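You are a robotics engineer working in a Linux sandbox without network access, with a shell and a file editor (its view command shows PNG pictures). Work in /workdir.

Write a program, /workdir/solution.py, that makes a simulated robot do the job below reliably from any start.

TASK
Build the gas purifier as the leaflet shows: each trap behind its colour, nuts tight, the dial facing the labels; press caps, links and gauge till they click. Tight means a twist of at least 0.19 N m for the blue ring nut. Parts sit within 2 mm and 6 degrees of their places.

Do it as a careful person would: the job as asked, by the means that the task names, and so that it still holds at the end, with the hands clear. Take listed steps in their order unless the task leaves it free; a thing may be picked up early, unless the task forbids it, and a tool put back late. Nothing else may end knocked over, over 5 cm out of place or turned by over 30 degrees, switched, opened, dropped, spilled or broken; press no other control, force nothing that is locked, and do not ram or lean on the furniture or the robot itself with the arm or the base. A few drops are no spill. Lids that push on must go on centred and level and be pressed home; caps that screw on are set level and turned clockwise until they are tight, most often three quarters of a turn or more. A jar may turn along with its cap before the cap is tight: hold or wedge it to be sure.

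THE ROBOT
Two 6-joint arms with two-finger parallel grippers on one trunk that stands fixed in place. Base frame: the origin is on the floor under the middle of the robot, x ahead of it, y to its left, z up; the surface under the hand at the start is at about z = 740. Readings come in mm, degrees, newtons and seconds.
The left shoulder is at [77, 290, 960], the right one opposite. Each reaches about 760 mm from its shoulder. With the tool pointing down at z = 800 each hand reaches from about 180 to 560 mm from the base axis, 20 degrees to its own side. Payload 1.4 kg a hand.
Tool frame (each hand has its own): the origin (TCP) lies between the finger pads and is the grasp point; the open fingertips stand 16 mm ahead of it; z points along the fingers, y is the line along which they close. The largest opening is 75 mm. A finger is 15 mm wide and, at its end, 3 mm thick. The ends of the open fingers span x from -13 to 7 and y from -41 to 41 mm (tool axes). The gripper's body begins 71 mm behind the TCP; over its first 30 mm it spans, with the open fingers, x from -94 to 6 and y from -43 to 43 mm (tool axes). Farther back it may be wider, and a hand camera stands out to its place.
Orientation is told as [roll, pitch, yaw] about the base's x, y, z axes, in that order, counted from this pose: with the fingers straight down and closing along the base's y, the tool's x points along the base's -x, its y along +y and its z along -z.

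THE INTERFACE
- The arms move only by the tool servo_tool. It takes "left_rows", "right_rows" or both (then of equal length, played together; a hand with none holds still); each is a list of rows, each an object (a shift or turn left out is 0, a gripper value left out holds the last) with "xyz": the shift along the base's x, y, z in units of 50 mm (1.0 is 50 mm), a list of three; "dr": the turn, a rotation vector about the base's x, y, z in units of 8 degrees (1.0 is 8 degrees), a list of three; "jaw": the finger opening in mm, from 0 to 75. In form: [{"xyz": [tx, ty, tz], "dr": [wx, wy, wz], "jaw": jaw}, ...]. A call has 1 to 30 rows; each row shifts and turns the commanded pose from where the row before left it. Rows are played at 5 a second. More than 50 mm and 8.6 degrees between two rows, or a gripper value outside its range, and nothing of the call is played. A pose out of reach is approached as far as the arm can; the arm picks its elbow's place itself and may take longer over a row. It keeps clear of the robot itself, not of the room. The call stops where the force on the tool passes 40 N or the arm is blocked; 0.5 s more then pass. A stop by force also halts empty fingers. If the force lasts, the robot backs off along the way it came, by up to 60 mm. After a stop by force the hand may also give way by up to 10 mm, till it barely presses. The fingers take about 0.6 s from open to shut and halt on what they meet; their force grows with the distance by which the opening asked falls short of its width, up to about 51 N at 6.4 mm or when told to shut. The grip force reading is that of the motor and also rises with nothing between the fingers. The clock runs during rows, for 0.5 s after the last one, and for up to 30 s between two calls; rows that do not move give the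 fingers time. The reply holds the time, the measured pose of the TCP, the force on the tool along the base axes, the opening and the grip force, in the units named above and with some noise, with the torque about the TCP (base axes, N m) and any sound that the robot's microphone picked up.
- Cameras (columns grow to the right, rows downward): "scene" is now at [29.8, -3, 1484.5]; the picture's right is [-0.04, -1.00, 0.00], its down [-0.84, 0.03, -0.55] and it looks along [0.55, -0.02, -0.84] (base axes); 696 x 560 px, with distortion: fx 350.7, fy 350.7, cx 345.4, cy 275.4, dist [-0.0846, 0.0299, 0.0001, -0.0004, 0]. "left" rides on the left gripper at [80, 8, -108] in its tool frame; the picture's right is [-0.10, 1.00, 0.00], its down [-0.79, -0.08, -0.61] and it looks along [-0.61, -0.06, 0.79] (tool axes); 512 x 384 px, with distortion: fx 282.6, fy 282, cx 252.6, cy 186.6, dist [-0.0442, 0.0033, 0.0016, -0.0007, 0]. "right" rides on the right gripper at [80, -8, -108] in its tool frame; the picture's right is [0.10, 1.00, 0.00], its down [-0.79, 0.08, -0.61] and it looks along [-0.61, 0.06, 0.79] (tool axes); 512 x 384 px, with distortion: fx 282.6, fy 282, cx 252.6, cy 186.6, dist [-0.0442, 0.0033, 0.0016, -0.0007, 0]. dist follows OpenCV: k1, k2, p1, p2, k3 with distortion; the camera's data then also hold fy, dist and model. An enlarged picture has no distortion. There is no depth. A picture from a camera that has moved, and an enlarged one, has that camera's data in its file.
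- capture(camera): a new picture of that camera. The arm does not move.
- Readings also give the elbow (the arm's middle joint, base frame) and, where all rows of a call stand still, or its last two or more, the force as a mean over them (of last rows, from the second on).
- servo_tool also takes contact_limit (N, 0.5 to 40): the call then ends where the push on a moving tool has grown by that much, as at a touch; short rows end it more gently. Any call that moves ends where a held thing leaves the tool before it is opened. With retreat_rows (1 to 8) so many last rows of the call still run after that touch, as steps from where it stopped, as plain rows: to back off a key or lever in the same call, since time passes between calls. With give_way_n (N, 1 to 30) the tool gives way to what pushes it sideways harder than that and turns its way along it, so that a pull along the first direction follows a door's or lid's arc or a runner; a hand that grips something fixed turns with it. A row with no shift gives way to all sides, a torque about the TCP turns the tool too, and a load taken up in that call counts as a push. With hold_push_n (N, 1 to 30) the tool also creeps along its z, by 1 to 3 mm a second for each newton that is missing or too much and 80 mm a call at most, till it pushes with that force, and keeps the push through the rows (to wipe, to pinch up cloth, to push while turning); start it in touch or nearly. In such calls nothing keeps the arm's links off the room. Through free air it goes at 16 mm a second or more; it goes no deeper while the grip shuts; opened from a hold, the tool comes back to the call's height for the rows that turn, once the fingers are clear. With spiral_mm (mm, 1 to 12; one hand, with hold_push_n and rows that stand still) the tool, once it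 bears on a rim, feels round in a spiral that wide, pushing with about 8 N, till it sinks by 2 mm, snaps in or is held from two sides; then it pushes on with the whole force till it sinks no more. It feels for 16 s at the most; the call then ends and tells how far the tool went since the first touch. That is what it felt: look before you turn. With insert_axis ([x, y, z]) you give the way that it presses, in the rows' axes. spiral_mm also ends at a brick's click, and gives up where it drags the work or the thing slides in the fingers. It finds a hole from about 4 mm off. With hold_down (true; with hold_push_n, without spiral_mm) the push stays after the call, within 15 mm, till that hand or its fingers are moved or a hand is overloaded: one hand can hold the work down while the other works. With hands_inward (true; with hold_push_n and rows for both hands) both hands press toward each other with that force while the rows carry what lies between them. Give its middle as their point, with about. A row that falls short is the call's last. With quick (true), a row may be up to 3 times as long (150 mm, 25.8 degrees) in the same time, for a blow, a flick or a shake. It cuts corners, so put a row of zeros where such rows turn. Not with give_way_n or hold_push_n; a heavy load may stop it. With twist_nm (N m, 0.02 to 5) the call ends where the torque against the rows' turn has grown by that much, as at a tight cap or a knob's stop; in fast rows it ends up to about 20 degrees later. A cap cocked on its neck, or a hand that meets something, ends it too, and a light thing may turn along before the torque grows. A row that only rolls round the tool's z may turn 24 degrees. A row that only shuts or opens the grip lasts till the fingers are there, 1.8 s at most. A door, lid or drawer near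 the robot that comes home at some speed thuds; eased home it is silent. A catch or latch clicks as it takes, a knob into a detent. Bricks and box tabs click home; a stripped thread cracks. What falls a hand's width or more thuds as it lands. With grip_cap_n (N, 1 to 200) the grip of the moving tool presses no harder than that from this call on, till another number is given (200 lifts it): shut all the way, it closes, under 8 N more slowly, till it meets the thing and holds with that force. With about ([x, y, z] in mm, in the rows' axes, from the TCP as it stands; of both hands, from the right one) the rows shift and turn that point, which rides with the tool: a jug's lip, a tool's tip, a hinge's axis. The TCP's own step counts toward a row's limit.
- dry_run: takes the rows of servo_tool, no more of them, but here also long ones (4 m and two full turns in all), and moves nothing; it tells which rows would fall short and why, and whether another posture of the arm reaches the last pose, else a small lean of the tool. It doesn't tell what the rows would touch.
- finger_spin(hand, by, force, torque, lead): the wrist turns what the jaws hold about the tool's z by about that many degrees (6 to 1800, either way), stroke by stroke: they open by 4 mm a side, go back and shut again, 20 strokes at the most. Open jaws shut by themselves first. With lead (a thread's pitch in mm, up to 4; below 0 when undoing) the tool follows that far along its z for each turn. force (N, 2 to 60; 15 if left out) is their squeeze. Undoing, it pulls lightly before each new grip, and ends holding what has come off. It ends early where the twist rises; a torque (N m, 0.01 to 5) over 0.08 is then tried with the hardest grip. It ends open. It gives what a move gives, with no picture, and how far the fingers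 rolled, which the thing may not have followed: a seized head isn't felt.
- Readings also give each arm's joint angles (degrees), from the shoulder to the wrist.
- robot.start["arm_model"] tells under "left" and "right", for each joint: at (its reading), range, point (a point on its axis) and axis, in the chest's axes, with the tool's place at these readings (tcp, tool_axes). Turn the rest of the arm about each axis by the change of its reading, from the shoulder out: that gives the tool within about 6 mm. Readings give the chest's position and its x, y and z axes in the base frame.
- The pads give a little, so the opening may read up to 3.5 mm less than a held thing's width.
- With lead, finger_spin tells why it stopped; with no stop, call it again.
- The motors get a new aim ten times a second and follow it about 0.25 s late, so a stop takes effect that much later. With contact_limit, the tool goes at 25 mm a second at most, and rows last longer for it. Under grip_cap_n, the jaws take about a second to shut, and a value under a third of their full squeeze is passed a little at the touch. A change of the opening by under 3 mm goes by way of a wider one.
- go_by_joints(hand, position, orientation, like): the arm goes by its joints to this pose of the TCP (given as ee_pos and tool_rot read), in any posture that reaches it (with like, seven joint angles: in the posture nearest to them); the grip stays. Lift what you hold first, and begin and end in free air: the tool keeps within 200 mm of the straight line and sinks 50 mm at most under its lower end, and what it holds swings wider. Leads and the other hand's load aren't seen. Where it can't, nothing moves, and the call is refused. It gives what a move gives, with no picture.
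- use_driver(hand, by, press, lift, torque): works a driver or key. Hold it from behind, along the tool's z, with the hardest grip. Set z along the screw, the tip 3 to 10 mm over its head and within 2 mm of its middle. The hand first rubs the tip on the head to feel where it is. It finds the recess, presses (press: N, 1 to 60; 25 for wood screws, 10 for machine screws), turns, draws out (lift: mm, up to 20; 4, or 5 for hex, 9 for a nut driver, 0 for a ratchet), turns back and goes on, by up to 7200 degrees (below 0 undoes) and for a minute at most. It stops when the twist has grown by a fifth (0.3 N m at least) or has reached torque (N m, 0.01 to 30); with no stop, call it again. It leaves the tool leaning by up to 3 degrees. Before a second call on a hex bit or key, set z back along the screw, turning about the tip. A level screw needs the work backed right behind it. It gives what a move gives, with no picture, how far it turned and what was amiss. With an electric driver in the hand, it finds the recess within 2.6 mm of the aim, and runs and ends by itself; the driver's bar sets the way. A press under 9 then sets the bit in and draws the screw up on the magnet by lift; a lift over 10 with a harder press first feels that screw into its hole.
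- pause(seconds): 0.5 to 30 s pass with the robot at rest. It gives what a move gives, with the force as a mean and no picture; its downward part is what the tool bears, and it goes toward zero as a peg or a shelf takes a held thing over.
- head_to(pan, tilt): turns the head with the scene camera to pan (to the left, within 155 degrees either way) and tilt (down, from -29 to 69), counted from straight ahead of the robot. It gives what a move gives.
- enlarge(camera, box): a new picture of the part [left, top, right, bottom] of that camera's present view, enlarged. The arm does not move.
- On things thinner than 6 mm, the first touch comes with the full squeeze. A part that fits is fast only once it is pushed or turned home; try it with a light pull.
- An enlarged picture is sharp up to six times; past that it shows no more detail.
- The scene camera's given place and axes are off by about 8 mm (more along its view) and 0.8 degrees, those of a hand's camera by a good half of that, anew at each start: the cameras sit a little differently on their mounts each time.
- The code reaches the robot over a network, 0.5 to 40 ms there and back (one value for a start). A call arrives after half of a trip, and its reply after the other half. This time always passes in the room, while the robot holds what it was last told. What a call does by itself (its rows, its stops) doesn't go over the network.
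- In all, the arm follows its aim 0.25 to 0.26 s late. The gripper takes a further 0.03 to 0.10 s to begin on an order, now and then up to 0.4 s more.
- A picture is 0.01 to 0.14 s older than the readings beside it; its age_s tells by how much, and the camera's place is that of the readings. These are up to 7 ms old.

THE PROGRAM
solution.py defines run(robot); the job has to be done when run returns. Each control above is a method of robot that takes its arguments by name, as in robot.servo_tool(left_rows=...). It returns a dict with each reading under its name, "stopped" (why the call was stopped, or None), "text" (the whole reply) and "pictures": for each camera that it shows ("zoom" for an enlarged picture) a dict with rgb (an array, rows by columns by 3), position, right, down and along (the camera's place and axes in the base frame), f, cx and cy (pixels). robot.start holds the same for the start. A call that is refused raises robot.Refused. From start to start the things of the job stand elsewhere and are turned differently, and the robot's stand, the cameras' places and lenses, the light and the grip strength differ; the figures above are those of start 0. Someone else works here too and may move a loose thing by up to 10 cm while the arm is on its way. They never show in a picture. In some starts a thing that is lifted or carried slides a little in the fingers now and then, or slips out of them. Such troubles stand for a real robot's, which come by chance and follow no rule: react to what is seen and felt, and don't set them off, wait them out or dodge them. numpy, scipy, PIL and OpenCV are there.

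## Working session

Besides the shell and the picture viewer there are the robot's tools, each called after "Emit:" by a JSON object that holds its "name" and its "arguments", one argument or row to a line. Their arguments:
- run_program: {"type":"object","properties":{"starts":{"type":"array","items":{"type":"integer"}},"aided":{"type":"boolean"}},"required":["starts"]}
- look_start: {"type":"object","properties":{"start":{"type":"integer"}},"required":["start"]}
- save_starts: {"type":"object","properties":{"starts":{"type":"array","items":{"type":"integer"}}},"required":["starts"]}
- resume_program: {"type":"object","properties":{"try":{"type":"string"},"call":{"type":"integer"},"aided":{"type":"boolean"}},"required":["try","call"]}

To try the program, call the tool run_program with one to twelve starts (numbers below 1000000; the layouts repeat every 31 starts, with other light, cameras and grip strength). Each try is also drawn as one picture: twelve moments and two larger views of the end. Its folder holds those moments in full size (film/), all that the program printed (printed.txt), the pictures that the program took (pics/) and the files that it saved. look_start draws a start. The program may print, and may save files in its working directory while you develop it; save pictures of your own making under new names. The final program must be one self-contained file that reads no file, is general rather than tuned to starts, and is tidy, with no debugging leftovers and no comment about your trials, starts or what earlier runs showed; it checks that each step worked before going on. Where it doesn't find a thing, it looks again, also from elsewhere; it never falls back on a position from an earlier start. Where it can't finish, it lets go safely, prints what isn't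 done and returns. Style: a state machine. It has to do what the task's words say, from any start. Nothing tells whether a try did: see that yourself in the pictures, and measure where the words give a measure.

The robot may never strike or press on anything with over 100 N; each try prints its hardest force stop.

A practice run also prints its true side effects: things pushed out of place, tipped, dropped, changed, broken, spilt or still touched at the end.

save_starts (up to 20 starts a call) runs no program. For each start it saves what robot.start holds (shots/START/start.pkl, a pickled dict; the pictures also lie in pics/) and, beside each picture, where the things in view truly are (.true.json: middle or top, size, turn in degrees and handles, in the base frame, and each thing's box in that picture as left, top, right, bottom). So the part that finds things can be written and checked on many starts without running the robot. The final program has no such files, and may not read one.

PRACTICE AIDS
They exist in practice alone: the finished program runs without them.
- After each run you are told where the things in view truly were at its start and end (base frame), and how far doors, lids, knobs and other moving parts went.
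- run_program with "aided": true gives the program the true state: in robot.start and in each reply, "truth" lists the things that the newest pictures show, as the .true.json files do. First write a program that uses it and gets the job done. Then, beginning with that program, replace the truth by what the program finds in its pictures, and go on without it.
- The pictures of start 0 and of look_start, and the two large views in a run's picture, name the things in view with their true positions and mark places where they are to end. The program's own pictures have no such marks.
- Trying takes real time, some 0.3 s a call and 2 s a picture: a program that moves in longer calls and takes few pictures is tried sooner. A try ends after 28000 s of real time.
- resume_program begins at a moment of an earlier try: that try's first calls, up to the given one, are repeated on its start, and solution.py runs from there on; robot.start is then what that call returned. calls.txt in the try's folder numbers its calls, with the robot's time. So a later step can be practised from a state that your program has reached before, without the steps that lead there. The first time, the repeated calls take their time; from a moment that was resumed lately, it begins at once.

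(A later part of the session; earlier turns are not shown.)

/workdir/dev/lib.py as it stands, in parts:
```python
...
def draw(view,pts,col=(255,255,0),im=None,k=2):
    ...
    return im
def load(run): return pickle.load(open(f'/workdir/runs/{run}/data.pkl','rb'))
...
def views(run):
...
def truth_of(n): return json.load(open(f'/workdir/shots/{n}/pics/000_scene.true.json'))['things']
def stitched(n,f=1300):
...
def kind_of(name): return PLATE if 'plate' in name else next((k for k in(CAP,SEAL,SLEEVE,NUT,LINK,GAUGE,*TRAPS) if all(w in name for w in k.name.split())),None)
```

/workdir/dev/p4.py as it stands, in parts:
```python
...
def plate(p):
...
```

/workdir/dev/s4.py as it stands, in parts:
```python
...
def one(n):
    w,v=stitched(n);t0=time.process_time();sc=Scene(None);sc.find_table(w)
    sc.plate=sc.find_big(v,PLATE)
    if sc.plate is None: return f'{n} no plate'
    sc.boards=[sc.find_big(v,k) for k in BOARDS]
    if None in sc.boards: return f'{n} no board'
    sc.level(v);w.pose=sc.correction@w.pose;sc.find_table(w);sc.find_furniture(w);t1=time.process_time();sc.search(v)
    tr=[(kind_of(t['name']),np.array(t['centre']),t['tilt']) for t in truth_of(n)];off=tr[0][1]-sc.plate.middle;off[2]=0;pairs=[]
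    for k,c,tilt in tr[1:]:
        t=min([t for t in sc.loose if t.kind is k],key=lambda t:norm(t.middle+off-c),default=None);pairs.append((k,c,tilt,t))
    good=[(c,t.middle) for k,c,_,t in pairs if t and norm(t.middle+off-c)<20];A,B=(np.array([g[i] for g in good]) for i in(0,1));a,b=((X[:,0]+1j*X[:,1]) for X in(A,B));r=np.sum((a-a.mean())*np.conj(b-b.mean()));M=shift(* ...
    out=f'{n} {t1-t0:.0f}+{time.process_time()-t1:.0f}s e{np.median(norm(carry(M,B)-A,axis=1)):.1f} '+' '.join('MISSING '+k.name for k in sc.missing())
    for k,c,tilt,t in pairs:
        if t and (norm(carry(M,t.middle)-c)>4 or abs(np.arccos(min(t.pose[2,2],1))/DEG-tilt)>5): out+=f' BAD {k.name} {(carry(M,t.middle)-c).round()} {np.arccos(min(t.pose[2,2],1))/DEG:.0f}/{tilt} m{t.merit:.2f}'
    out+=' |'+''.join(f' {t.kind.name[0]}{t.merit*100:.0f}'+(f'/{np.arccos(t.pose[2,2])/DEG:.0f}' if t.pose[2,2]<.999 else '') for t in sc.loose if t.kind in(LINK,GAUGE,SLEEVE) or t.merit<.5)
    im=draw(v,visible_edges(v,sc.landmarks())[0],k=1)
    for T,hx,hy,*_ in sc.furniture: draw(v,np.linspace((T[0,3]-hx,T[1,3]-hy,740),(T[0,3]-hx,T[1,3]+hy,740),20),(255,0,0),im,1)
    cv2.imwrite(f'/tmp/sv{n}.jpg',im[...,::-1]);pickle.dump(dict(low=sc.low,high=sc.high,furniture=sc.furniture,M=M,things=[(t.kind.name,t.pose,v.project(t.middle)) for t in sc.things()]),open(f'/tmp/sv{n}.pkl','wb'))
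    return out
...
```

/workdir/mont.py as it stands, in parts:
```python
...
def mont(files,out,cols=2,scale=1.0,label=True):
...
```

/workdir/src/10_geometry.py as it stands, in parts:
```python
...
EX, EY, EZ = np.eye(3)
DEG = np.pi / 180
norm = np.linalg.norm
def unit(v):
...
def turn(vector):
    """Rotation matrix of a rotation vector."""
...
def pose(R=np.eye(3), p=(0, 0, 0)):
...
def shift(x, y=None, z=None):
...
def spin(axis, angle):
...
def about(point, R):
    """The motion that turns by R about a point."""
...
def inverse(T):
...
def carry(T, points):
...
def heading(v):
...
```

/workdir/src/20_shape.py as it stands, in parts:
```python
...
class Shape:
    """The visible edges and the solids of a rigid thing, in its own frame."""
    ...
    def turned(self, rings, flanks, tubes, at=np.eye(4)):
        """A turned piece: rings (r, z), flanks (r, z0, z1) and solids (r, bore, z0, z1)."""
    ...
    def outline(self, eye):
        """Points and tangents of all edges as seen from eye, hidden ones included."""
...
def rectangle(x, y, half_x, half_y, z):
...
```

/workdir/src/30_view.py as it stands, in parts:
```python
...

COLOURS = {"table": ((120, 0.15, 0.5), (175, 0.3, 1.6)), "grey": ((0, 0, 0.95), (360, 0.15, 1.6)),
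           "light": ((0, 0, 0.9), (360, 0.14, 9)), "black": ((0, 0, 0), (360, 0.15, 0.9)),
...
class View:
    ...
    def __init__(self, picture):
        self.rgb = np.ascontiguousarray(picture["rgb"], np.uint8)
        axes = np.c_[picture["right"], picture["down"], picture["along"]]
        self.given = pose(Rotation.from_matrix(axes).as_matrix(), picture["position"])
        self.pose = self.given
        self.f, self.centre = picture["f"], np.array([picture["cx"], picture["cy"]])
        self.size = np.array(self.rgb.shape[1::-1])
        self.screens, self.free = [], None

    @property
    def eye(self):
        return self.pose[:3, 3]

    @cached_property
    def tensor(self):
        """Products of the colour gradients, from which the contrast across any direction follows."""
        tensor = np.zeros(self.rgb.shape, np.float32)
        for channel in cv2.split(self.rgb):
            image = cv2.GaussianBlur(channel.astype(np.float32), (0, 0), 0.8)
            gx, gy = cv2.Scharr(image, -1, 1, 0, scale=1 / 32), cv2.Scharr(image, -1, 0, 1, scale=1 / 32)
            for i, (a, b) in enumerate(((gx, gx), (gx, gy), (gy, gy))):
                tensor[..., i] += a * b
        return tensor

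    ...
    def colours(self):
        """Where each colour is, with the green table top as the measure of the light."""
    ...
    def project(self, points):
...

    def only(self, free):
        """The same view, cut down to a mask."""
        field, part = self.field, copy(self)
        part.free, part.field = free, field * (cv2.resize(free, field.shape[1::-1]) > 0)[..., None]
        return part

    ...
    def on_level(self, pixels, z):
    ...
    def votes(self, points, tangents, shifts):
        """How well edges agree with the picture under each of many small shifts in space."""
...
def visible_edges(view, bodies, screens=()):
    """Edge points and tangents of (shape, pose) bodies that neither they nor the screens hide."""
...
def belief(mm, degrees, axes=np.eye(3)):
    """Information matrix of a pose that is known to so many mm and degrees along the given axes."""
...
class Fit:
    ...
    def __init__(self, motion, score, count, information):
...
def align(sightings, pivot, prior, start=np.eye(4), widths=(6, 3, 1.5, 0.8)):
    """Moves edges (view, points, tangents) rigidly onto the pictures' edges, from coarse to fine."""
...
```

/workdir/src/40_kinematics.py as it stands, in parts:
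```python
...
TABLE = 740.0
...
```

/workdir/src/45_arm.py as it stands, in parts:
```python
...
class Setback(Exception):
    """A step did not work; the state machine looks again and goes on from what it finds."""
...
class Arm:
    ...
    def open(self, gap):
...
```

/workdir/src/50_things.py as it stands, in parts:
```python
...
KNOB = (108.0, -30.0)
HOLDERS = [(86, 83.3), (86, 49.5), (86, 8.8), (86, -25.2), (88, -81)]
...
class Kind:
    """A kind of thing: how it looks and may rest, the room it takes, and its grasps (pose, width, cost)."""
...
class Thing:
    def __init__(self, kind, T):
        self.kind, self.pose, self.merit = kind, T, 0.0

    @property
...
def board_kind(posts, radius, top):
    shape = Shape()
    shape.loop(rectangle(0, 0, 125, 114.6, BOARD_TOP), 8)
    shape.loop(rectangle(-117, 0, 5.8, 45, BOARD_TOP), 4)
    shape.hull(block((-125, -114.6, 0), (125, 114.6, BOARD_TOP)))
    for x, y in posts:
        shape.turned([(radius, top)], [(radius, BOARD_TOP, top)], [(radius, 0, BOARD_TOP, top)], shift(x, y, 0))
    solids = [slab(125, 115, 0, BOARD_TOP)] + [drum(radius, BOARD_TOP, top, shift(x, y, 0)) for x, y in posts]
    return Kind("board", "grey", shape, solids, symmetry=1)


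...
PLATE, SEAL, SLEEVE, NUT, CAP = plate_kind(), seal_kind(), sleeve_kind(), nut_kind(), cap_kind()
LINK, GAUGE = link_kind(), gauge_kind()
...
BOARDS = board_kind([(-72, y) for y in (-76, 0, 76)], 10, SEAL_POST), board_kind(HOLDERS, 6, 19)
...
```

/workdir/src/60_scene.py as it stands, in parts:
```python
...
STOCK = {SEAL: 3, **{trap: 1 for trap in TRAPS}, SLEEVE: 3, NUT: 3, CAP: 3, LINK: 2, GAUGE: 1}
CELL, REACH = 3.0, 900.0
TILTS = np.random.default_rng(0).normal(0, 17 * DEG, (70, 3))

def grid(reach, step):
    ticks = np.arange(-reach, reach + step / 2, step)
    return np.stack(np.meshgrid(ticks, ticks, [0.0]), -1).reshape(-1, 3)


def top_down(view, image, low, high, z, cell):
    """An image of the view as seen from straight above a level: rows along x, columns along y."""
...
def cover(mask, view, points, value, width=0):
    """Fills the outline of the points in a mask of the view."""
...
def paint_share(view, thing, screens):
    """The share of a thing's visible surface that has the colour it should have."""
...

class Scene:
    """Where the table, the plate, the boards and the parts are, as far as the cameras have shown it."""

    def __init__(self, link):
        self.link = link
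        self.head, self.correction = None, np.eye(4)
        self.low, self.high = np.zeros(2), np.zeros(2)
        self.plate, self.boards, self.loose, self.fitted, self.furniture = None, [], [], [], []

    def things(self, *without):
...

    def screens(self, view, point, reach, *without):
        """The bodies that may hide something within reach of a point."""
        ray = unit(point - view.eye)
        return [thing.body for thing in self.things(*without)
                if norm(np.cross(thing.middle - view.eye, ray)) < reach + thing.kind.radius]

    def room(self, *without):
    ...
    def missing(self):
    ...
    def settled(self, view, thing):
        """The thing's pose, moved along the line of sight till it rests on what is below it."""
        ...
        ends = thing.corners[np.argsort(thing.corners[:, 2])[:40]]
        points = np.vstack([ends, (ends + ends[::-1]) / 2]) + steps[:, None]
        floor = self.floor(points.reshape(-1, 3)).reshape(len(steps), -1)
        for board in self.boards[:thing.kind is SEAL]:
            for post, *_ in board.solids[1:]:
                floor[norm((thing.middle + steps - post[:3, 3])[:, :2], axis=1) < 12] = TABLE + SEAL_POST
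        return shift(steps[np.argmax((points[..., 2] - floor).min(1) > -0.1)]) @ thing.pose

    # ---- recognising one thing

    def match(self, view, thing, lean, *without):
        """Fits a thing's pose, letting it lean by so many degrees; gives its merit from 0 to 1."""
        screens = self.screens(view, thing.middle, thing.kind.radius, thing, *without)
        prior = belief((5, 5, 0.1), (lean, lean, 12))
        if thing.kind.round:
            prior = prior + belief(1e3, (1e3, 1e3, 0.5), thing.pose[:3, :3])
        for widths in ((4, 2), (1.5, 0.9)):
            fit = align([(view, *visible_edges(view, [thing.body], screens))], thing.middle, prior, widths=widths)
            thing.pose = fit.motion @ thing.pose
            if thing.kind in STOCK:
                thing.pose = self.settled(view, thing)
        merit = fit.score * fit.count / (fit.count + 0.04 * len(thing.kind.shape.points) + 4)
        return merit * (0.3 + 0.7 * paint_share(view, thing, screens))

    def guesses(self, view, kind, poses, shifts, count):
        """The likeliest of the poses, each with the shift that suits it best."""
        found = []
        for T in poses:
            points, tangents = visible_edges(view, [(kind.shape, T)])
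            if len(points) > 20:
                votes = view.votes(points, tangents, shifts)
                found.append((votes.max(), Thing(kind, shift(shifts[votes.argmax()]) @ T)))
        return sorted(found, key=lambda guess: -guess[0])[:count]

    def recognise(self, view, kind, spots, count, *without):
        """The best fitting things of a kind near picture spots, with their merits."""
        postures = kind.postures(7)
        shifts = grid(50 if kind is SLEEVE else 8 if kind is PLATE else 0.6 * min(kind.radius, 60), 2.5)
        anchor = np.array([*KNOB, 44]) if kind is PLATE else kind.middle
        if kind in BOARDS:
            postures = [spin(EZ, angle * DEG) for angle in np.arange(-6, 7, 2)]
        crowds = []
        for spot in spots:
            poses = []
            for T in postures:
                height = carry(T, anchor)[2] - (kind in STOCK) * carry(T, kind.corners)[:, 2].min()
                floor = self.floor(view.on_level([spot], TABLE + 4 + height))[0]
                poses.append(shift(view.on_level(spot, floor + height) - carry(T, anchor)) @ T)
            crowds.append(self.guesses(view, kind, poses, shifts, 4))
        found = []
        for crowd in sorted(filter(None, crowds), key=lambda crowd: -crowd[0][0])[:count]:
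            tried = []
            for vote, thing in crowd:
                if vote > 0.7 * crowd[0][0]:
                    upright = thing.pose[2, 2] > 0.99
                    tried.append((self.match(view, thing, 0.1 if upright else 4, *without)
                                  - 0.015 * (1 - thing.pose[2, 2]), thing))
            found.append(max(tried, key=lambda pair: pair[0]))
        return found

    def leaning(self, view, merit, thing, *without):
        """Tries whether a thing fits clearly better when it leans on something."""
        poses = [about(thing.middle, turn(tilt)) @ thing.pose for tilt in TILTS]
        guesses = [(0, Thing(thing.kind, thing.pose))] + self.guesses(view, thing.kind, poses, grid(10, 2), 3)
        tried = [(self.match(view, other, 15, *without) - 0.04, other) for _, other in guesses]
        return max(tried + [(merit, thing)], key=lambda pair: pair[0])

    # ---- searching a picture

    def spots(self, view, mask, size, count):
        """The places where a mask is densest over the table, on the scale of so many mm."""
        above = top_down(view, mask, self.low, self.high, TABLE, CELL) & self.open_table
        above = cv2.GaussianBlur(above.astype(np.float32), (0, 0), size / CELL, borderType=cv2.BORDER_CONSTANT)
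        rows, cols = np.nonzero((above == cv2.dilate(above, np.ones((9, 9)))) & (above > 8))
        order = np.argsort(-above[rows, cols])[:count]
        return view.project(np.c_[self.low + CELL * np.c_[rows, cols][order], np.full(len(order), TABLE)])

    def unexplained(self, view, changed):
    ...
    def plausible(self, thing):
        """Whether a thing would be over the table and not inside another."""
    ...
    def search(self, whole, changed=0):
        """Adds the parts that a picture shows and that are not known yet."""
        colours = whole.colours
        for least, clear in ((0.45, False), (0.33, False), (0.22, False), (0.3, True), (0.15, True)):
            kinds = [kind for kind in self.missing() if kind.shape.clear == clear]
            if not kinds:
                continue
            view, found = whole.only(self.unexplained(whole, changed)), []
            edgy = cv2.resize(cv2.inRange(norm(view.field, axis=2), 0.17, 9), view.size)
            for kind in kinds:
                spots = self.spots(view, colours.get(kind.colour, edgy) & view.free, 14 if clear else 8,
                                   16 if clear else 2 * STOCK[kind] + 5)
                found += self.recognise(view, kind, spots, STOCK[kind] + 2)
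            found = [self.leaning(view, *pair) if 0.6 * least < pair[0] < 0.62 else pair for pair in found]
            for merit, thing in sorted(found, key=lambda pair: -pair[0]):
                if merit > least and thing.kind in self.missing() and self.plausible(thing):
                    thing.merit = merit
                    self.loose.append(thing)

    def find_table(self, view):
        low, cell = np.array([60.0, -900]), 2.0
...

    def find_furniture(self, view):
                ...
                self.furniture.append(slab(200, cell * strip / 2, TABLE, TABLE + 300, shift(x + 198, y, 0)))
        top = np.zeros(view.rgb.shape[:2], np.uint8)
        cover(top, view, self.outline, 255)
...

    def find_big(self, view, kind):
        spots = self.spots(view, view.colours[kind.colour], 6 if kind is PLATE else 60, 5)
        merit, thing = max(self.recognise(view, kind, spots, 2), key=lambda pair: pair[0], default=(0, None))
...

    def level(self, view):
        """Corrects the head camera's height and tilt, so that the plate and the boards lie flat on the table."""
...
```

```bash
cd /workdir && python3 - <<'E'
p='src/60_scene.py';s=open(p).read()
a=s.index('        top = np.zeros(view.rgb');b=s.index('\n    def find_big');s=s[:a]+s[b:]
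a=s.index('        above = top_down(view, mask, self.low');b=s.index('        above = cv2.GaussianBlur(above.astype')
s=s[:a]+'''        above = top_down(view, mask, self.low, (REACH, self.high[1]), TABLE, CELL)
        top = np.zeros_like(above)
        feet = [rectangle(*T[:2, 3], half_x, half_y, TABLE) for T, half_x, half_y, *_ in self.furniture]
        for corners in [self.outline] + feet:
            cells = ((corners[:, :2] - self.low) / CELL)[:, ::-1].astype(np.int32)
            cv2.fillConvexPoly(top, cells, 255 * (corners is self.outline))
        above &= cv2.erode(top, np.ones((7, 7)), borderValue=0)
'''+s[b:]
open(p,'w').write(s)
E
cd dev && time python3 s4.py 2>&1 | tail -31
```

```text
0 2+7s e0.6  | g54/66 l47/13 l44 s72 s67 s63
1 2+9s e0.8 MISSING seal MISSING orange trap MISSING green trap BAD sleeve [ 199. -386.   -1.] 85/0 m0.38 BAD sleeve [ -60. -407.   -9.] 85/0 m0.38 BAD black trap [-179.  -43.   -7.] 176/0 m0.46 BAD sleeve [ -60. -331.   -9.] 85/0 m0.38 | g47/35 l47 b46/176 l39 s38/85 s25/50 s25/90
2 2+11s e1.2 MISSING seal MISSING orange trap MISSING green trap BAD sleeve [-284.    3.  -34.] 92/0 m0.43 BAD black trap [-175. -139.   -8.] 0/0 m0.28 BAD sleeve [-27. 155. -26.] 92/0 m0.43 | g52/65 l47 l32/3 b28 s47/88 s43/92 s43/90
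3 2+12s e3.0  BAD seal [-0.  4. -2.] 4/0 m0.59 BAD seal [ 1.  4. -4.] 5/0 m0.61 BAD seal [ 2.  3. -4.] 8/0 m0.54 | l42 l42 g31/65 s54 s51 s59
4 2+8s e1.7 MISSING nut MISSING link BAD seal [ 2.  2. -6.] 3/0 m0.64 BAD seal [ 2.  2. -7.] 0/0 m0.64 BAD seal [ 3.  2. -7.] 0/0 m0.64 BAD sleeve [188. 163.   8.] 0/0 m0.72 BAD cap [-332.  -33.    4.] 11/0 m0.67 | l49 g39 c39/11 s72 s54 s32/91
5 2+8s e1.6  BAD seal [ 3.  3. -7.] 0/0 m0.64 BAD seal [ 3.  2. -7.] 0/0 m0.65 BAD seal [ 3.  2. -7.] 0/0 m0.65 | l51 l45 g47/65 s57 s54 s53
6 2+12s e0.5 MISSING seal MISSING orange trap MISSING green trap BAD sleeve [-71. -44.  -0.] 0/0 m0.48 BAD black trap [-116. -192.   -7.] 176/0 m0.44 BAD sleeve [  67. -254.   -4.] 95/0 m0.39 | l45/12 b44/176 l41 g29 s48 s39/95 s21/95
7 no board
8 2+9s e0.6 MISSING seal MISSING orange trap MISSING green trap BAD sleeve [  39. -524.    0.] 1/0 m0.59 BAD sleeve [-201. -386.   -8.] 1/0 m0.59 BAD black trap [-163.  126.   -7.] 175/0 m0.51 | l52 l49 g45 s59 s27/81 s22/90
9 2+8s e0.5 MISSING nut MISSING cap MISSING link BAD cap [-346.   67.   -0.] 0/0 m0.71 BAD cap [-231.  197.   -0.] 0/0 m0.71 | g52/65 l50 s63 s61 s56
10 no board
11 2+9s e1.2 MISSING seal MISSING orange trap MISSING green trap MISSING gauge BAD sleeve [  -5. -124.  -19.] 83/0 m0.45 BAD sleeve [-274.  -74.  -27.] 83/0 m0.45 BAD black trap [-189.   26.   -7.] 175/0 m0.38 BAD sleeve [-1. -1.  7.] 83/92 m0.45 | l54 l46 b38/175 s45/83 s44/89 s41/91
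12 no board
13 no board
14 no board
15 2+14s e1.5  BAD orange trap [-3. -4.  3.] 90/92 m0.41 BAD sleeve [14. -4.  6.] 100/92 m0.31 BAD sleeve [-78. 172. -20.] 100/0 m0.31 | l53 o41/90 l39 g30 s61 s31/100 s16/96
16 2+11s e1.2 MISSING seal MISSING green trap BAD orange trap [-4.  3.  5.] 92/69 m0.51 BAD sleeve [  -7. -179.    0.] 1/0 m0.60 BAD black trap [-175.   47.   -7.] 176/0 m0.50 | l51 l49 g33 s62 s60 s16/86
17 2+8s e0.6 MISSING nut MISSING cap MISSING link BAD cap [-14. 179.  14.] 52/0 m0.31 BAD cap [-20. 313.  14.] 52/0 m0.31 | g50/65 l47 c31/52 s58 s55 s54
18 2+10s e0.7  BAD cap [-0. -0. -1.] 167/14 m0.52 | g57/66 l44 l38/105 s59 s52 s53
19 2+9s e1.2 MISSING seal MISSING orange trap MISSING green trap MISSING sleeve BAD black trap [-152. -189.   -7.] 177/0 m0.38 BAD nut [-14.  10.  20.] 60/0 m0.37 | l53 l50 g46/62 b38/177 n37/60
20 no board
21 2+9s e1.0  BAD orange trap [ 3. -2. -5.] 104/73 m0.55 | l43 l39 g29/64 s70 s62 s62
22 2+11s e1.4 MISSING seal MISSING orange trap MISSING green trap BAD sleeve [  5. 166.   0.] 2/0 m0.63 BAD black trap [ -94. -160.   -7.] 3/0 m0.31 BAD sleeve [  91. -147.   -4.] 94/0 m0.44 BAD cap [-0.  0.  0.] 161/19 m0.50 | l48 l42/97 g37 b31/3 s63 s52/87 s44/94
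23 2+11s e0.5 MISSING seal MISSING orange trap MISSING green trap BAD sleeve [ 269. -322.   20.] 88/92 m0.38 BAD sleeve [-76.  -3.  -6.] 88/0 m0.38 BAD black trap [-120. -294.   -7.] 176/0 m0.44 BAD sleeve [197.   1.  -6.] 88/0 m0.38 | l53 l53 b44/176 g47 s38/88 s21/117 s16/90
24 2+10s e0.5 MISSING nut MISSING cap MISSING link BAD sleeve [110. -37. -12.] 99/0 m0.17 BAD cap [-189.   89.   -3.] 13/0 m0.64 BAD cap [-133.  162.    4.] 13/0 m0.64 | g49/69 l46 c30/88 s57 s50 s17/99
25 no board
26 2+13s e1.2 MISSING seal MISSING orange trap MISSING green trap MISSING black trap MISSING gauge BAD sleeve [-273.  -63.  -20.] 73/0 m0.49 BAD sleeve [-0. -6. 14.] 73/92 m0.49 BAD sleeve [-273.   89.  -20.] 73/0 m0.49 | l50 l38 s41/6 s49/73 s28/95
27 2+11s e0.7 MISSING seal MISSING orange trap MISSING green trap MISSING sleeve BAD sleeve [  6. -33.   2.] 94/92 m0.20 BAD sleeve [ -36. -237.  -24.] 94/0 m0.20 BAD black trap [-108. -372.   -7.] 176/0 m0.46 BAD sleeve [-106. -144.   -9.] 68/0 m0.31 | l47/90 b46/176 g38 l38/8 s31/68 s20/94
28 2+13s e1.7 MISSING seal MISSING orange trap MISSING green trap MISSING black trap MISSING sleeve BAD sleeve [-206. -566.  -19.] 113/0 m0.33 BAD sleeve [  64. -451.   15.] 113/92 m0.33 BAD sleeve [  65. -606.  -11.] 113/0 m0.33 BAD cap [ 5. -2. -0.] 0/0 m0.66 | l51 l48 g23/18 s33/113
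29 2+9s e0.6 MISSING seal MISSING orange trap MISSING green trap MISSING sleeve BAD sleeve [ -40. -201.  -11.] 70/0 m0.44 BAD sleeve [-290. -237.  -19.] 70/0 m0.44 BAD black trap [-174.  -68.   -7.] 176/0 m0.49 BAD sleeve [-290. -161.  -19.] 70/0 m0.44 BAD nut [-2.  1.  2.] 176/0 m0.40 | g53 l52/13 b49/176 l46 n40/176 s44/70
30 2+11s e0.5 MISSING seal MISSING orange trap MISSING green trap BAD sleeve [  -5. -305.   -0.] 0/0 m0.67 BAD black trap [-151.   68.   -7.] 176/0 m0.42 BAD sleeve [-168. -403.   -0.] 0/0 m0.67 | l47 l45 b42/176 g39 s67 s30/98 s29/70
real	2m45.057s
user	5m14.151s
sys	0m1.540s
```

```bash
cd /workdir/dev && cat > b1.py <<'E'
from lib import *
ims=[]
for n in (7,10,4,12):
    w,v=stitched(n);sc=Scene(None);sc.find_table(w);im=v.rgb.copy()
    for k in BOARDS:
        sp=sc.spots(v,v.colours['grey'],60,5);r=sc.recognise(v,k,sp,3)
        print(n,[(round(m,2),t.pose[:2,3].round().tolist()) for m,t in r])
        for m,t in r: draw(v,visible_edges(v,[t.body])[0],im=im,k=1)
    for p in sp: cv2.circle(im,tuple(p.astype(int)),12,(255,0,0),-1)
    im[v.colours['grey']>0,2]=255
    ims.append(im[400:,200:-200])
mont(ims,'/tmp/a.jpg',2,.36)
E
python3 b1.py
```

```text
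7 [(np.float64(0.34), [420.0, 330.0]), (np.float64(0.26), [766.0, -91.0]), (np.float64(0.22), [419.0, -208.0])]
7 [(np.float64(0.3), [423.0, 334.0]), (np.float64(0.29), [767.0, -88.0]), (np.float64(0.2), [419.0, -202.0])]
10 [(np.float64(0.27), [478.0, 243.0]), (np.float64(0.23), [490.0, -372.0]), (np.float64(0.24), [832.0, -81.0])]
10 [(np.float64(0.29), [483.0, -372.0]), (np.float64(0.27), [478.0, 251.0]), (np.float64(0.25), [832.0, -105.0])]
4 [(np.float64(0.38), [455.0, 311.0]), (np.float64(0.3), [459.0, -287.0]), (np.float64(0.28), [789.0, -108.0])]
4 [(np.float64(0.3), [455.0, -288.0]), (np.float64(0.31), [463.0, 311.0]), (np.float64(0.22), [787.0, -94.0])]
12 [(np.float64(0.29), [473.0, 359.0]), (np.float64(0.24), [495.0, -253.0]), (np.float64(0.32), [566.0, 81.0])]
12 [(np.float64(0.32), [487.0, -254.0]), (np.float64(0.23), [473.0, 363.0]), (np.float64(0.22), [802.0, -93.0])]
```

View /tmp/a.jpg

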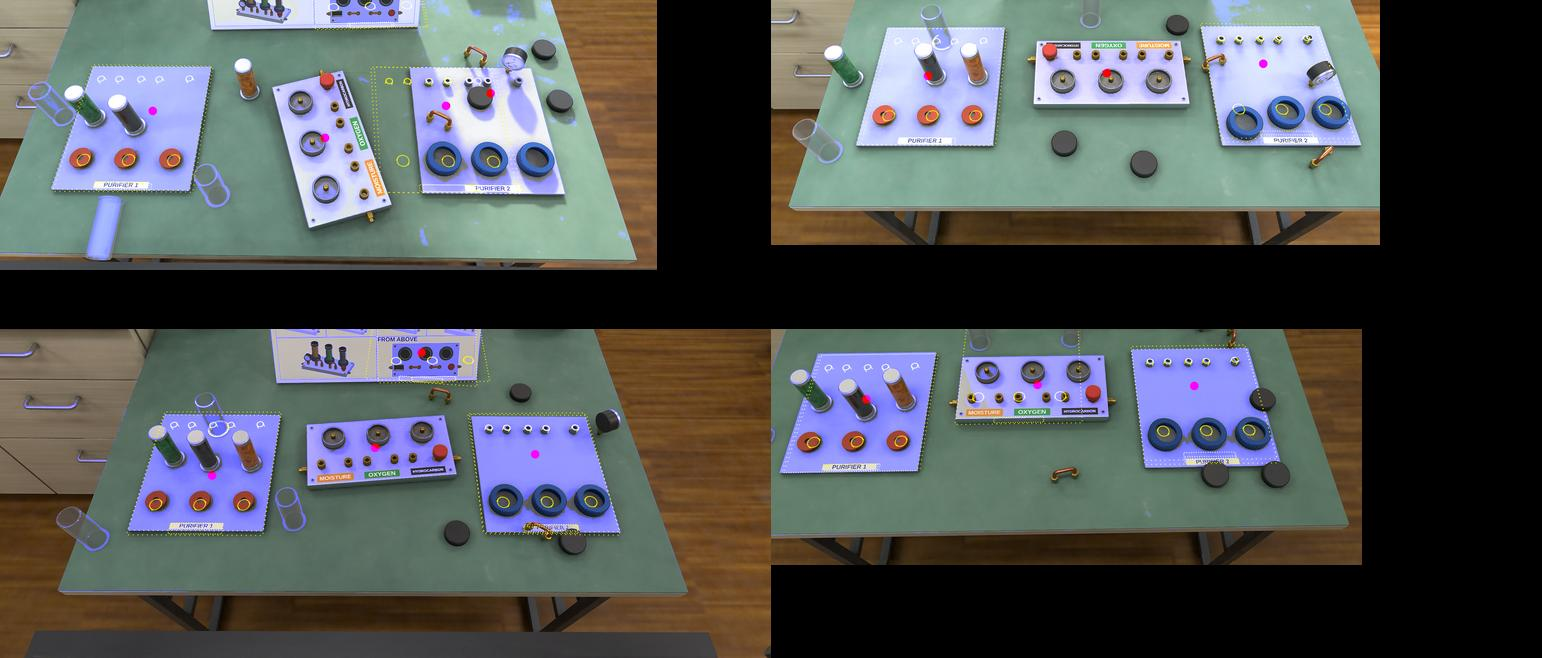

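```bash
cd /workdir/dev && cat > b1.py <<'E'
from lib import *
import multiprocessing as mp
def one(n):
    w,v=stitched(n);sc=Scene(None);sc.find_table(w);sc.plate=sc.find_big(v,PLATE);sc.level(v);tr=truth_of(n);out=f'{n} '
    d=sc.outline[1]-sc.outline[0];yaw=(heading(d)+np.pi/4)%(np.pi/2)-np.pi/4;out+=f'{yaw/DEG:.1f} '
    seal=np.mean([t['centre'] for t in tr if 'seal' in t['name']],0)+sc.plate.middle-tr[0]['centre']
    for k,c in enumerate((seal+(72,0,0),seal+(72,-610,0))):
        T=shift(*c[:2],TABLE)@spin(EZ,yaw);e=[]
        for a in range(4):
            R=T@spin(EZ,a*np.pi/2);P=carry(R,np.linspace((120,-90,8),(120,90,8),60));o=np.arange(-35,35,.5)
            vt=v.votes(P,np.tile(R[:3,1],(60,1)),np.outer(o,R[:3,0]));e.append(120+o[vt.argmax()])
        T=T@shift((e[0]-e[2])/2,(e[1]-e[3])/2,0);out+=f'| {(e[0]+e[2])/2:.0f} {(e[1]+e[3])/2:.0f} '
        if k==0: out+=str(carry(inverse(T),seal)[:2].round().astype(int))
        else:
            S=Shape()
            for x,y in HOLDERS: S.turned([(6,19),(3.5,19)],[],[],shift(x,y,0))
            g=grid(25,1);vt=v.votes(*visible_edges(v,[(S,T)]),g);out+=f'{g[vt.argmax()][:2].astype(int)} {vt.max():.1f}'
    return out
with mp.Pool(2) as p: print('\n'.join(p.map(one,range(0,31,2))))
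E
python3 b1.py
```

```text
0 0.2 | 125 115 [-71   0]| 124 114 [2 1] 0.5
2 -0.7 | 124 114 [-74   0]| 124 114 [3 0] 0.5
4 -0.6 | 124 115 [-72   0]| 124 115 [2 1] 0.5
6 -0.3 | 124 114 [-73   1]| 124 115 [3 0] 0.5
8 0.4 | 124 115 [-69   1]| 124 115 [2 1] 0.5
10 0.0 | 125 114 [-72   2]| 126 115 [ 3 -1] 0.5
12 0.9 | 126 115 [-67   2]| 125 114 [3 0] 0.5
14 0.8 | 125 115 [-69   1]| 125 115 [ 4 -2] 0.5
16 0.0 | 124 114 [-69   1]| 125 115 [3 1] 0.5
18 -0.2 | 124 115 [-73   1]| 124 115 [3 0] 0.5
20 0.7 | 124 114 [-68   3]| 125 115 [3 0] 0.4
22 -0.2 | 126 115 [-74   0]| 125 114 [ 2 -1] 0.5
24 0.2 | 126 114 [-72   1]| 126 115 [3 0] 0.5
26 -0.4 | 125 115 [-74  -1]| 124 114 [2 0] 0.5
28 0.0 | 126 116 [-74   0]| 125 114 [2 1] 0.4
30 -0.5 | 124 115 [-74  -1]| 124 115 [2 1] 0.5
```

```bash
cd /workdir && python3 - <<'E'
p='src/60_scene.py';s=open(p).read()
a=s.index('    # ---- recognising one thing');b=s.index('    # ---- searching a picture')
s=s[:a]+'''    # ---- recognising one thing

    def match(self, views, thing, lean):
        """Fits a thing's pose to the views, letting it lean by so many degrees, and notes its merit from 0 to 1."""
        screens = [self.screens(view, thing) for view in views]
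        prior = belief((5, 5, 0.1 + 0.3 * lean * (len(views) > 1)), (lean, lean, 12))
        if thing.kind.round:
            prior = prior + belief(1e3, (1e3, 1e3, 0.5), thing.pose[:3, :3])
        for widths in ((4, 2), (1.5, 0.9)):
            sightings = [(view, *visible_edges(view, [thing.body], near)) for view, near in zip(views, screens)]
            fit = align(sightings, thing.middle, prior, widths=widths)
            thing.pose = fit.motion @ thing.pose
            if thing.kind in STOCK and len(views) == 1:
                thing.pose = self.settled(views[0], thing)
        painted = np.mean([paint_share(view, thing, near) for view, near in zip(views, screens)])
        seen = fit.count / (fit.count + 0.04 * len(thing.kind.shape.points) + 4)
        thing.merit = fit.score * seen * (0.3 + 0.7 * painted) * (1 - 0.025 * np.sqrt(lean))
        return thing

    def guesses(self, view, kind, poses, shifts, count):
        """The likeliest of the poses, each with the shift that suits it best."""
        found = []
        for T in poses:
            points, tangents = visible_edges(view.whole, [(kind.shape, T)])
            if len(points) > 20:
                votes = view.votes(points, tangents, shifts)
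                found.append(Thing(kind, shift(shifts[votes.argmax()]) @ T, votes.max()))
        return best_of(found, count)

    def recognise(self, views, kind, spots, count):
        """The best fitting things of a kind near spots of the first view."""
        view, postures = views[0], kind.postures(7)
        anchor, reach = kind.middle, 50 if kind is SLEEVE else 0.6 * kind.radius
        if kind is PLATE:
            anchor, reach = np.array([*KNOB, 44]), 8
        if kind in BOARDS:
            postures, reach = [spin(EZ, angle * DEG) for angle in np.arange(-4.5, 5, 1.5)], 60
        crowds = []
        for spot in spots:
            poses = []
            for T in postures:
                height = carry(T, anchor)[2] - (kind in STOCK) * carry(T, kind.corners)[:, 2].min()
                floor = self.floor(view.on_level([spot], TABLE + 4 + height))[0]
                poses.append(shift(view.on_level(spot, floor + height) - carry(T, anchor)) @ T)
            crowd = self.guesses(view, kind, poses, grid(reach, 2.5), len(poses))
            crowds.append(crowd[:5] + [thing for thing in crowd[5:] if thing.upright][:1])
        crowds = sorted(filter(None, crowds), key=lambda crowd: -crowd[0].merit)[:count]
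        crowds = [[thing for thing in crowd if thing.merit >= 0.65 * abs(crowd[0].merit)] for crowd in crowds]
        return [best for crowd in crowds
                for best in best_of([self.match(views, thing, 0.1 if thing.upright else 4) for thing in crowd])]

    def leaning(self, views, thing):
        """The thing, or one that fits clearly better because it leans on something."""
        tried = [Thing(thing.kind, thing.pose)]
        for base in thing.pose, thing.pose @ about(thing.kind.middle, turn(np.pi * EY)):
            poses = [about(thing.middle, turn(tilt)) @ base for tilt in TILTS]
            tried += self.guesses(views[0], thing.kind, poses, grid(10, 2), 2)
            if not thing.kind.round or thing.kind is SEAL:
                break
        return best_of([self.match(views, other, 15) for other in tried] + [thing])[0]

'''+s[b:]
s=s.replace('''    def screens(self, view, point, reach, *without):
        """The bodies that may hide something within reach of a point."""
        ray = unit(point - view.eye)
        return [thing.body for thing in self.things(*without)
                if norm(np.cross(thing.middle - view.eye, ray)) < reach + thing.kind.radius]
''','''    def screens(self, view, thing):
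        """The bodies that may hide a thing."""
        ray = unit(thing.middle - view.eye)
        return [other.body for other in self.things(thing)
                if norm(np.cross(other.middle - view.eye, ray)) < other.kind.radius + thing.kind.radius]
''')
s=s.replace('''def grid(''','''def best_of(things, count=1):
    return sorted(things, key=lambda thing: -thing.merit)[:count]


def grid(''')
s=s.replace('self.recognise(view, kind, spots, STOCK','self.recognise([view], kind, spots, STOCK')
a=s.index('            found = [self.leaning(view');b=s.index('    def find_table')
s=s[:a]+'''            found = [self.leaning([view], thing) if 0.6 * least < thing.merit < 0.58 else thing for thing in found]
            for thing in best_of(found, len(found)):
                if thing.merit > least and thing.kind in self.missing() and self.plausible(thing):
                    self.loose.append(thing)

'''+s[b:]
a=s.index('    def find_big');b=s.index('    def level')
s=s[:a]+'''    def find_plate(self, view):
        """The plate's pose, found from its red knob."""
        for plate in best_of(self.recognise([view], PLATE, self.spots(view, view.colours["red"], 6, 6), 2)):
            if plate.merit > 0.25:
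                return plate.pose
        raise Setback("the plate is not in view")

    def find_boards(self, view):
        light = view.colours["light"].copy()
        cover(light, view, self.plate.corners, 0)
        found = [self.recognise([view], kind, self.spots(view, light, 60, 5), 4) for kind in BOARDS]
        pairs = [[a, b] for a in found[0] for b in found[1] if norm(a.middle - b.middle) > 225]
        self.boards = max(pairs, key=lambda pair: pair[0].merit + pair[1].merit, default=[])

'''+s[b:]
s=s.replace('''class Scene''','''class Scene''')
open(p,'w').write(s)
p='src/50_things.py';s=open(p).read()
s=s.replace('''    def __init__(self, kind, T):
        self.kind, self.pose, self.merit = kind, T, 0.0
''','''    def __init__(self, kind, T, merit=0.0):
        self.kind, self.pose, self.merit = kind, T, merit

    @property
    def upright(self):
        return self.pose[2, 2] > np.cos(3 * DEG)
''').replace('Kind("board", "grey"','Kind("board", "light"')
open(p,'w').write(s)
p='src/30_view.py';s=open(p).read()
s=s.replace('''    def only(self''','''    @property
    def whole(self):
        whole = copy(self)
        whole.free = None
        return whole

    def only(self''').replace(''' "grey": ((0, 0, 0.95), (360, 0.15, 1.6)),''','')
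open(p,'w').write(s)
p='dev/s4.py';s=open(p).read();a=s.index('    sc.plate=');b=s.index('    sc.level(v)')
s=s[:a]+"    sc.plate=Thing(PLATE,sc.find_plate(v));sc.level(v);sc.find_boards(v)\n"+s[b:]
s=s.replace("""if t.kind in(LINK,GAUGE,SLEEVE) or t.merit<.5)""","""if not t.upright or t.merit<.4)+f' B{min(b.merit for b in sc.boards)*100:.0f}'""").replace("{t1-t0:.0f}+{time.process_time()-t1:.0f}s ","").replace(".round()}",".round().astype(int)}")
open(p,'w').write(s)
E
cd dev && cat > b1.py <<'E'
from lib import *
for tag,v in views('016'): print(tag,end=' ')
E
python3 b1.py; cat p6.py | head -30; time python3 s4.py 2>&1 | tail -31 | sed 's/  */ /g'
```

```text
plate plate plate tray1 tray1 tray1 tray1 plate plate plate link link link link link gauge gauge gauge gauge gauge gauge nut nut nut nut nut nut cap cap cap cap cap cap holders holders holders holders holders tray2 tray2 tray2 tray2 tray2 plate plate plate plate plate from lib import *
def merge(S,o,T):
    R=T[:3,:3];S.edge(carry(T,o.points),o.tangents@R.T)
    S.spine=np.vstack([S.spine,np.c_[carry(T,o.spine[:,:3]),o.spine[:,3:6]@R.T,o.spine[:,6:]]]);S.tubes=np.vstack([S.tubes,np.c_[carry(T,o.tubes[:,:3]),o.tubes[:,3:6]@R.T,o.tubes[:,6:]]])
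    S.hulls+=[h@inverse(T) for h in o.hulls]
def ring(self,radius,z,at=np.eye(4)):
    a=np.arange(40)*2*np.pi/40;radial=np.c_[np.cos(a),np.sin(a),0*a];self.edge(carry(at,radius*radial+z*EZ),np.cross(EZ,radial)@at[:3,:3].T)
Shape.ring=ring
def fitting(S,g,at,hr,zh):
    a=np.radians(np.arange(30,390,60));lo,hi=(carry(at,np.c_[hr*np.cos(a),hr*np.sin(a),z+0*a]) for z in(10,zh))
    S.loop(lo,hr/3);S.loop(hi,hr/3);S.hull(np.vstack([lo,hi]))
    for p,q in zip(lo,hi): S.line(p,q,(zh-10)/5)
def build(p,key):
    g=O(p);S=Shape();S.loop(rectangle(0,0,g.hx,g.hy,22),8);S.loop(rectangle(0,0,g.Hx,g.Hy,g.Hz),8);S.hull(np.vstack([rectangle(0,0,g.hx,g.hy,22),block((-g.Hx,-g.Hy,2),(g.Hx,g.Hy,g.Hz))]))
    for i,(x,y) in enumerate(SOCKETS):
        S.turned([(g.sro,g.sz),(g.sR,22)],[(g.sR,22,35)],[(g.sro-.1,0,22,g.sz)],shift(x,y,0));S.loop(rectangle(x,-56,g.lhx,g.lhy,22),4)
        if key:
            S.tubes=S.tubes[:-1];S.turned([(g.sri,g.sz),(g.sb,g.sfl),(g.sb,g.sz2),(g.pint,g.pinz),(g.pinr,g.sfl)],[(g.pinr,30,38)],[(g.sro-.1,g.sb+.1,27,g.sz2),(g.sro-.1,g.sri+.1,27,g.sz),(21.3,0,22,g.sfl),(g.pinr,0,g.sfl,g.pinz-1.2)],shift(x,y,0));continue
        at=shift(x+p[f'x{i}'],y+p[f'y{i}'],0)
        S.turned([(g.fr,g.fz),(g.ro,g.st),(g.ri,g.st),(g.fr,g.fz2)],[(g.rf,48,118)],[],at)
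        S.turned([(g.tc,g.t1),(g.tc,g.t2),(g.tt,g.t3),(g.tr,g.t0)],[(g.tr,48,114)],[(g.tr,0,33,g.t1),(g.tc,0,g.t1,g.t2),(g.tt,0,g.t2,g.t3)],at)
    for x,y in PORTS: S.turned([(g.pr,g.pz),(g.pr,22)],[(g.pr,22,33)],[(g.pr,0,22,g.pz)],shift(x,y,0))
    S.turned([(g.kr,g.kz)],[],[(13.5,0,34,45.5),(9,0,22,34)],shift(*KNOB,0))
    for c in rectangle(0,0,g.cx,g.cy,0): S.ring(3,22,shift(c))
    if key:
        for x,y in PORTS: S.ring(g.pri,g.pz,shift(x,y,0))
        return S
    S.turned([(g.nr,g.n0),(g.nt,g.n2),(g.nr,g.n1),(18.5,g.n2)],[(g.nf,29,43)],[(g.nr,0,g.n0,g.n1),(g.nt,0,g.n1,g.n2)],shift(0,26,0))
    S.turned([(g.cr,g.c0),(g.ct,g.c2),(g.cr,g.c1)],[(g.cf,121,130)],[(g.cr,0,g.c0,g.c1),(g.ct,0,g.c1,g.c2)],shift(g.cxx,26+g.cyy,0))
    for c in(-42,42):
0 e0.3 | s56/4 g52/66 l46/14 B44
1 e1.7 | g46/37 l39 B36
2 e1.1 BAD seal [ 0 -1 3] 9/0 m0.56 BAD sleeve [-284 4 -34] 92/0 m0.43 | s56/9 g45/65 c56/13 l31 s43/92 s43/98 B43
3 e0.6 | g57/40 B44
4 e0.4 | c64/11 l41/13 B40
5 e0.3 | c63/12 g45/65 B39
6 e1.4 BAD green trap [-1 -6 2] 94/93 m0.31 BAD sleeve [-70 -46 0] 2/0 m0.48 | g54/66 l42/12 g31/94 s32 B38
7 e2.0 BAD sleeve [-3 -7 13] 74/92 m0.42 BAD sleeve [-209 -144 -13] 74/0 m0.42 | s42/74 s25/8 B31
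8 e0.3 | g47/67 c59/12 B41
9 e0.8 BAD sleeve [38 25 9] 3/0 m0.33 BAD cap [-115 -130 0] 0/0 m0.76 | g49/65 c32/87 s33/3 B45
10 e1.6 | g53/65 l46/14 B42
11 e0.5 BAD sleeve [ 32 -5 -18] 91/0 m0.33 | g26 s42/93 s33/91 B37
12 e1.6 | c67/13 c59/13 g53/65 B46
13 e1.9 BAD seal [ 4 0 -7] 0/0 m0.63 BAD sleeve [ 157 -158 8] 0/0 m0.59 BAD green trap [ 3 0 -8] 0/0 m0.52 | n59/10 g49/65 c56/10 s60/84 B34
14 e0.7 | g52/65 B47
15 e1.0 BAD orange trap [-2 -4 3] 90/92 m0.40 BAD sleeve [-3 -4 11] 77/92 m0.34 BAD sleeve [-95 172 -15] 77/0 m0.34 | c59/9 o40/90 l38 s36/75 s34/77 B42
16 e0.7 BAD orange trap [ 4 -3 -5] 107/69 m0.52 | o52/107 g50/66 B45
17 e0.5 BAD sleeve [ 0 76 0] 0/0 m0.54 | g49/65 s36/64 B38
18 e0.6 BAD sleeve [ -32 -120 0] 0/0 m0.51 | g55/67 c64/14 l36/106 s30/80 B48
19 e1.4 | g42/66 B43
20 e0.8 BAD sleeve [ 92 -137 0] 0/0 m0.62 BAD cap [0 0 0] 174/8 m0.49 | c49/174 l37 g36 s39/79 B45
21 e0.8 BAD orange trap [ 2 -2 -4] 105/73 m0.53 | o53/105 g44/20 l39 B48
22 e2.1 BAD sleeve [ 95 -36 0] 0/0 m0.62 BAD cap [-12 6 16] 77/19 m0.50 | c50/77 l42/97 g40 s50/89 B49
23 e0.2 BAD sleeve [ 141 -250 23] 100/92 m0.39 | g46/66 c63/13 s39/100 B43
24 e0.8 | c60/13 B46
25 e1.3 | l47/80 g46/66 l39 B45
26 e0.3 BAD sleeve [ 0 -152 0] 0/0 m0.58 BAD sleeve [273 -95 34] 0/92 m0.58 | g51/66 l38 s43/97 s37/82 B47
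27 e2.0 BAD sleeve [101 -9 17] 104/92 m0.31 | l46/90 c59/11 l44/13 g36 s31/104 B47
28 e0.9 BAD sleeve [ 2 -156 -25] 91/0 m0.40 | g30/20 s40/91 s37/79 B45
29 e1.7 | c62/12 l40/103 B38
30 e0.2 BAD sleeve [ 6 305 0] 0/0 m0.60 | g29 s32/75 B43
real	3m17.469s
user	6m23.068s
sys	0m1.690s
```

```bash
cd /workdir/dev && cat > cr.py <<'E'
# cr.py size cols n:kind[:f] ...  f = only false/tilted ones and missed
from lib import *
H=int(sys.argv[1]);ims=[]
for a in sys.argv[3:]:
    n,kind,*f=a.split(':');n=int(n);d=pickle.load(open(f'/tmp/sv{n}.pkl','rb'));im=np.pad(cv2.imread(f'/tmp/sv{n}.jpg')[...,::-1],((H,H),(H,H),(0,0)));w,v=stitched(n)
    th=[(k,T,p) for k,T,p in d['things'] if kind in k];ps=[p for k,T,p in th]
    if f:
        tr=[carry(inverse(d['M']),t['centre']) for t in truth_of(n) if kind in t['name']];mid=[carry(T,kind_of(k).middle) for k,T,p in th]
        ps=[p for p,m in zip(ps,mid) if min(norm(m-c) for c in tr)>4]+[v.project(c) for c in tr if min(norm(m-c) for m in mid)>30]
    for p in ps:
        x,y=p.astype(int);c=im[y:y+2*H,x:x+2*H].copy();c=cv2.resize(c,(200,200),interpolation=cv2.INTER_CUBIC);cv2.putText(c,str(n),(2,14),0,.5,(255,0,0),2);ims.append(c)
mont(ims,'/tmp/a.jpg',int(sys.argv[2]))
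E
python3 cr.py 130 7 2:sleeve:f 6:sleeve:f 7:sleeve:f 9:sleeve:f 11:sleeve:f 13:sleeve:f 15:sleeve:f 17:sleeve:f 18:sleeve:f 20:sleeve:f 22:sleeve:f 23:sleeve:f 26:sleeve:f 9:cap:f
```

```text
(no output)
```

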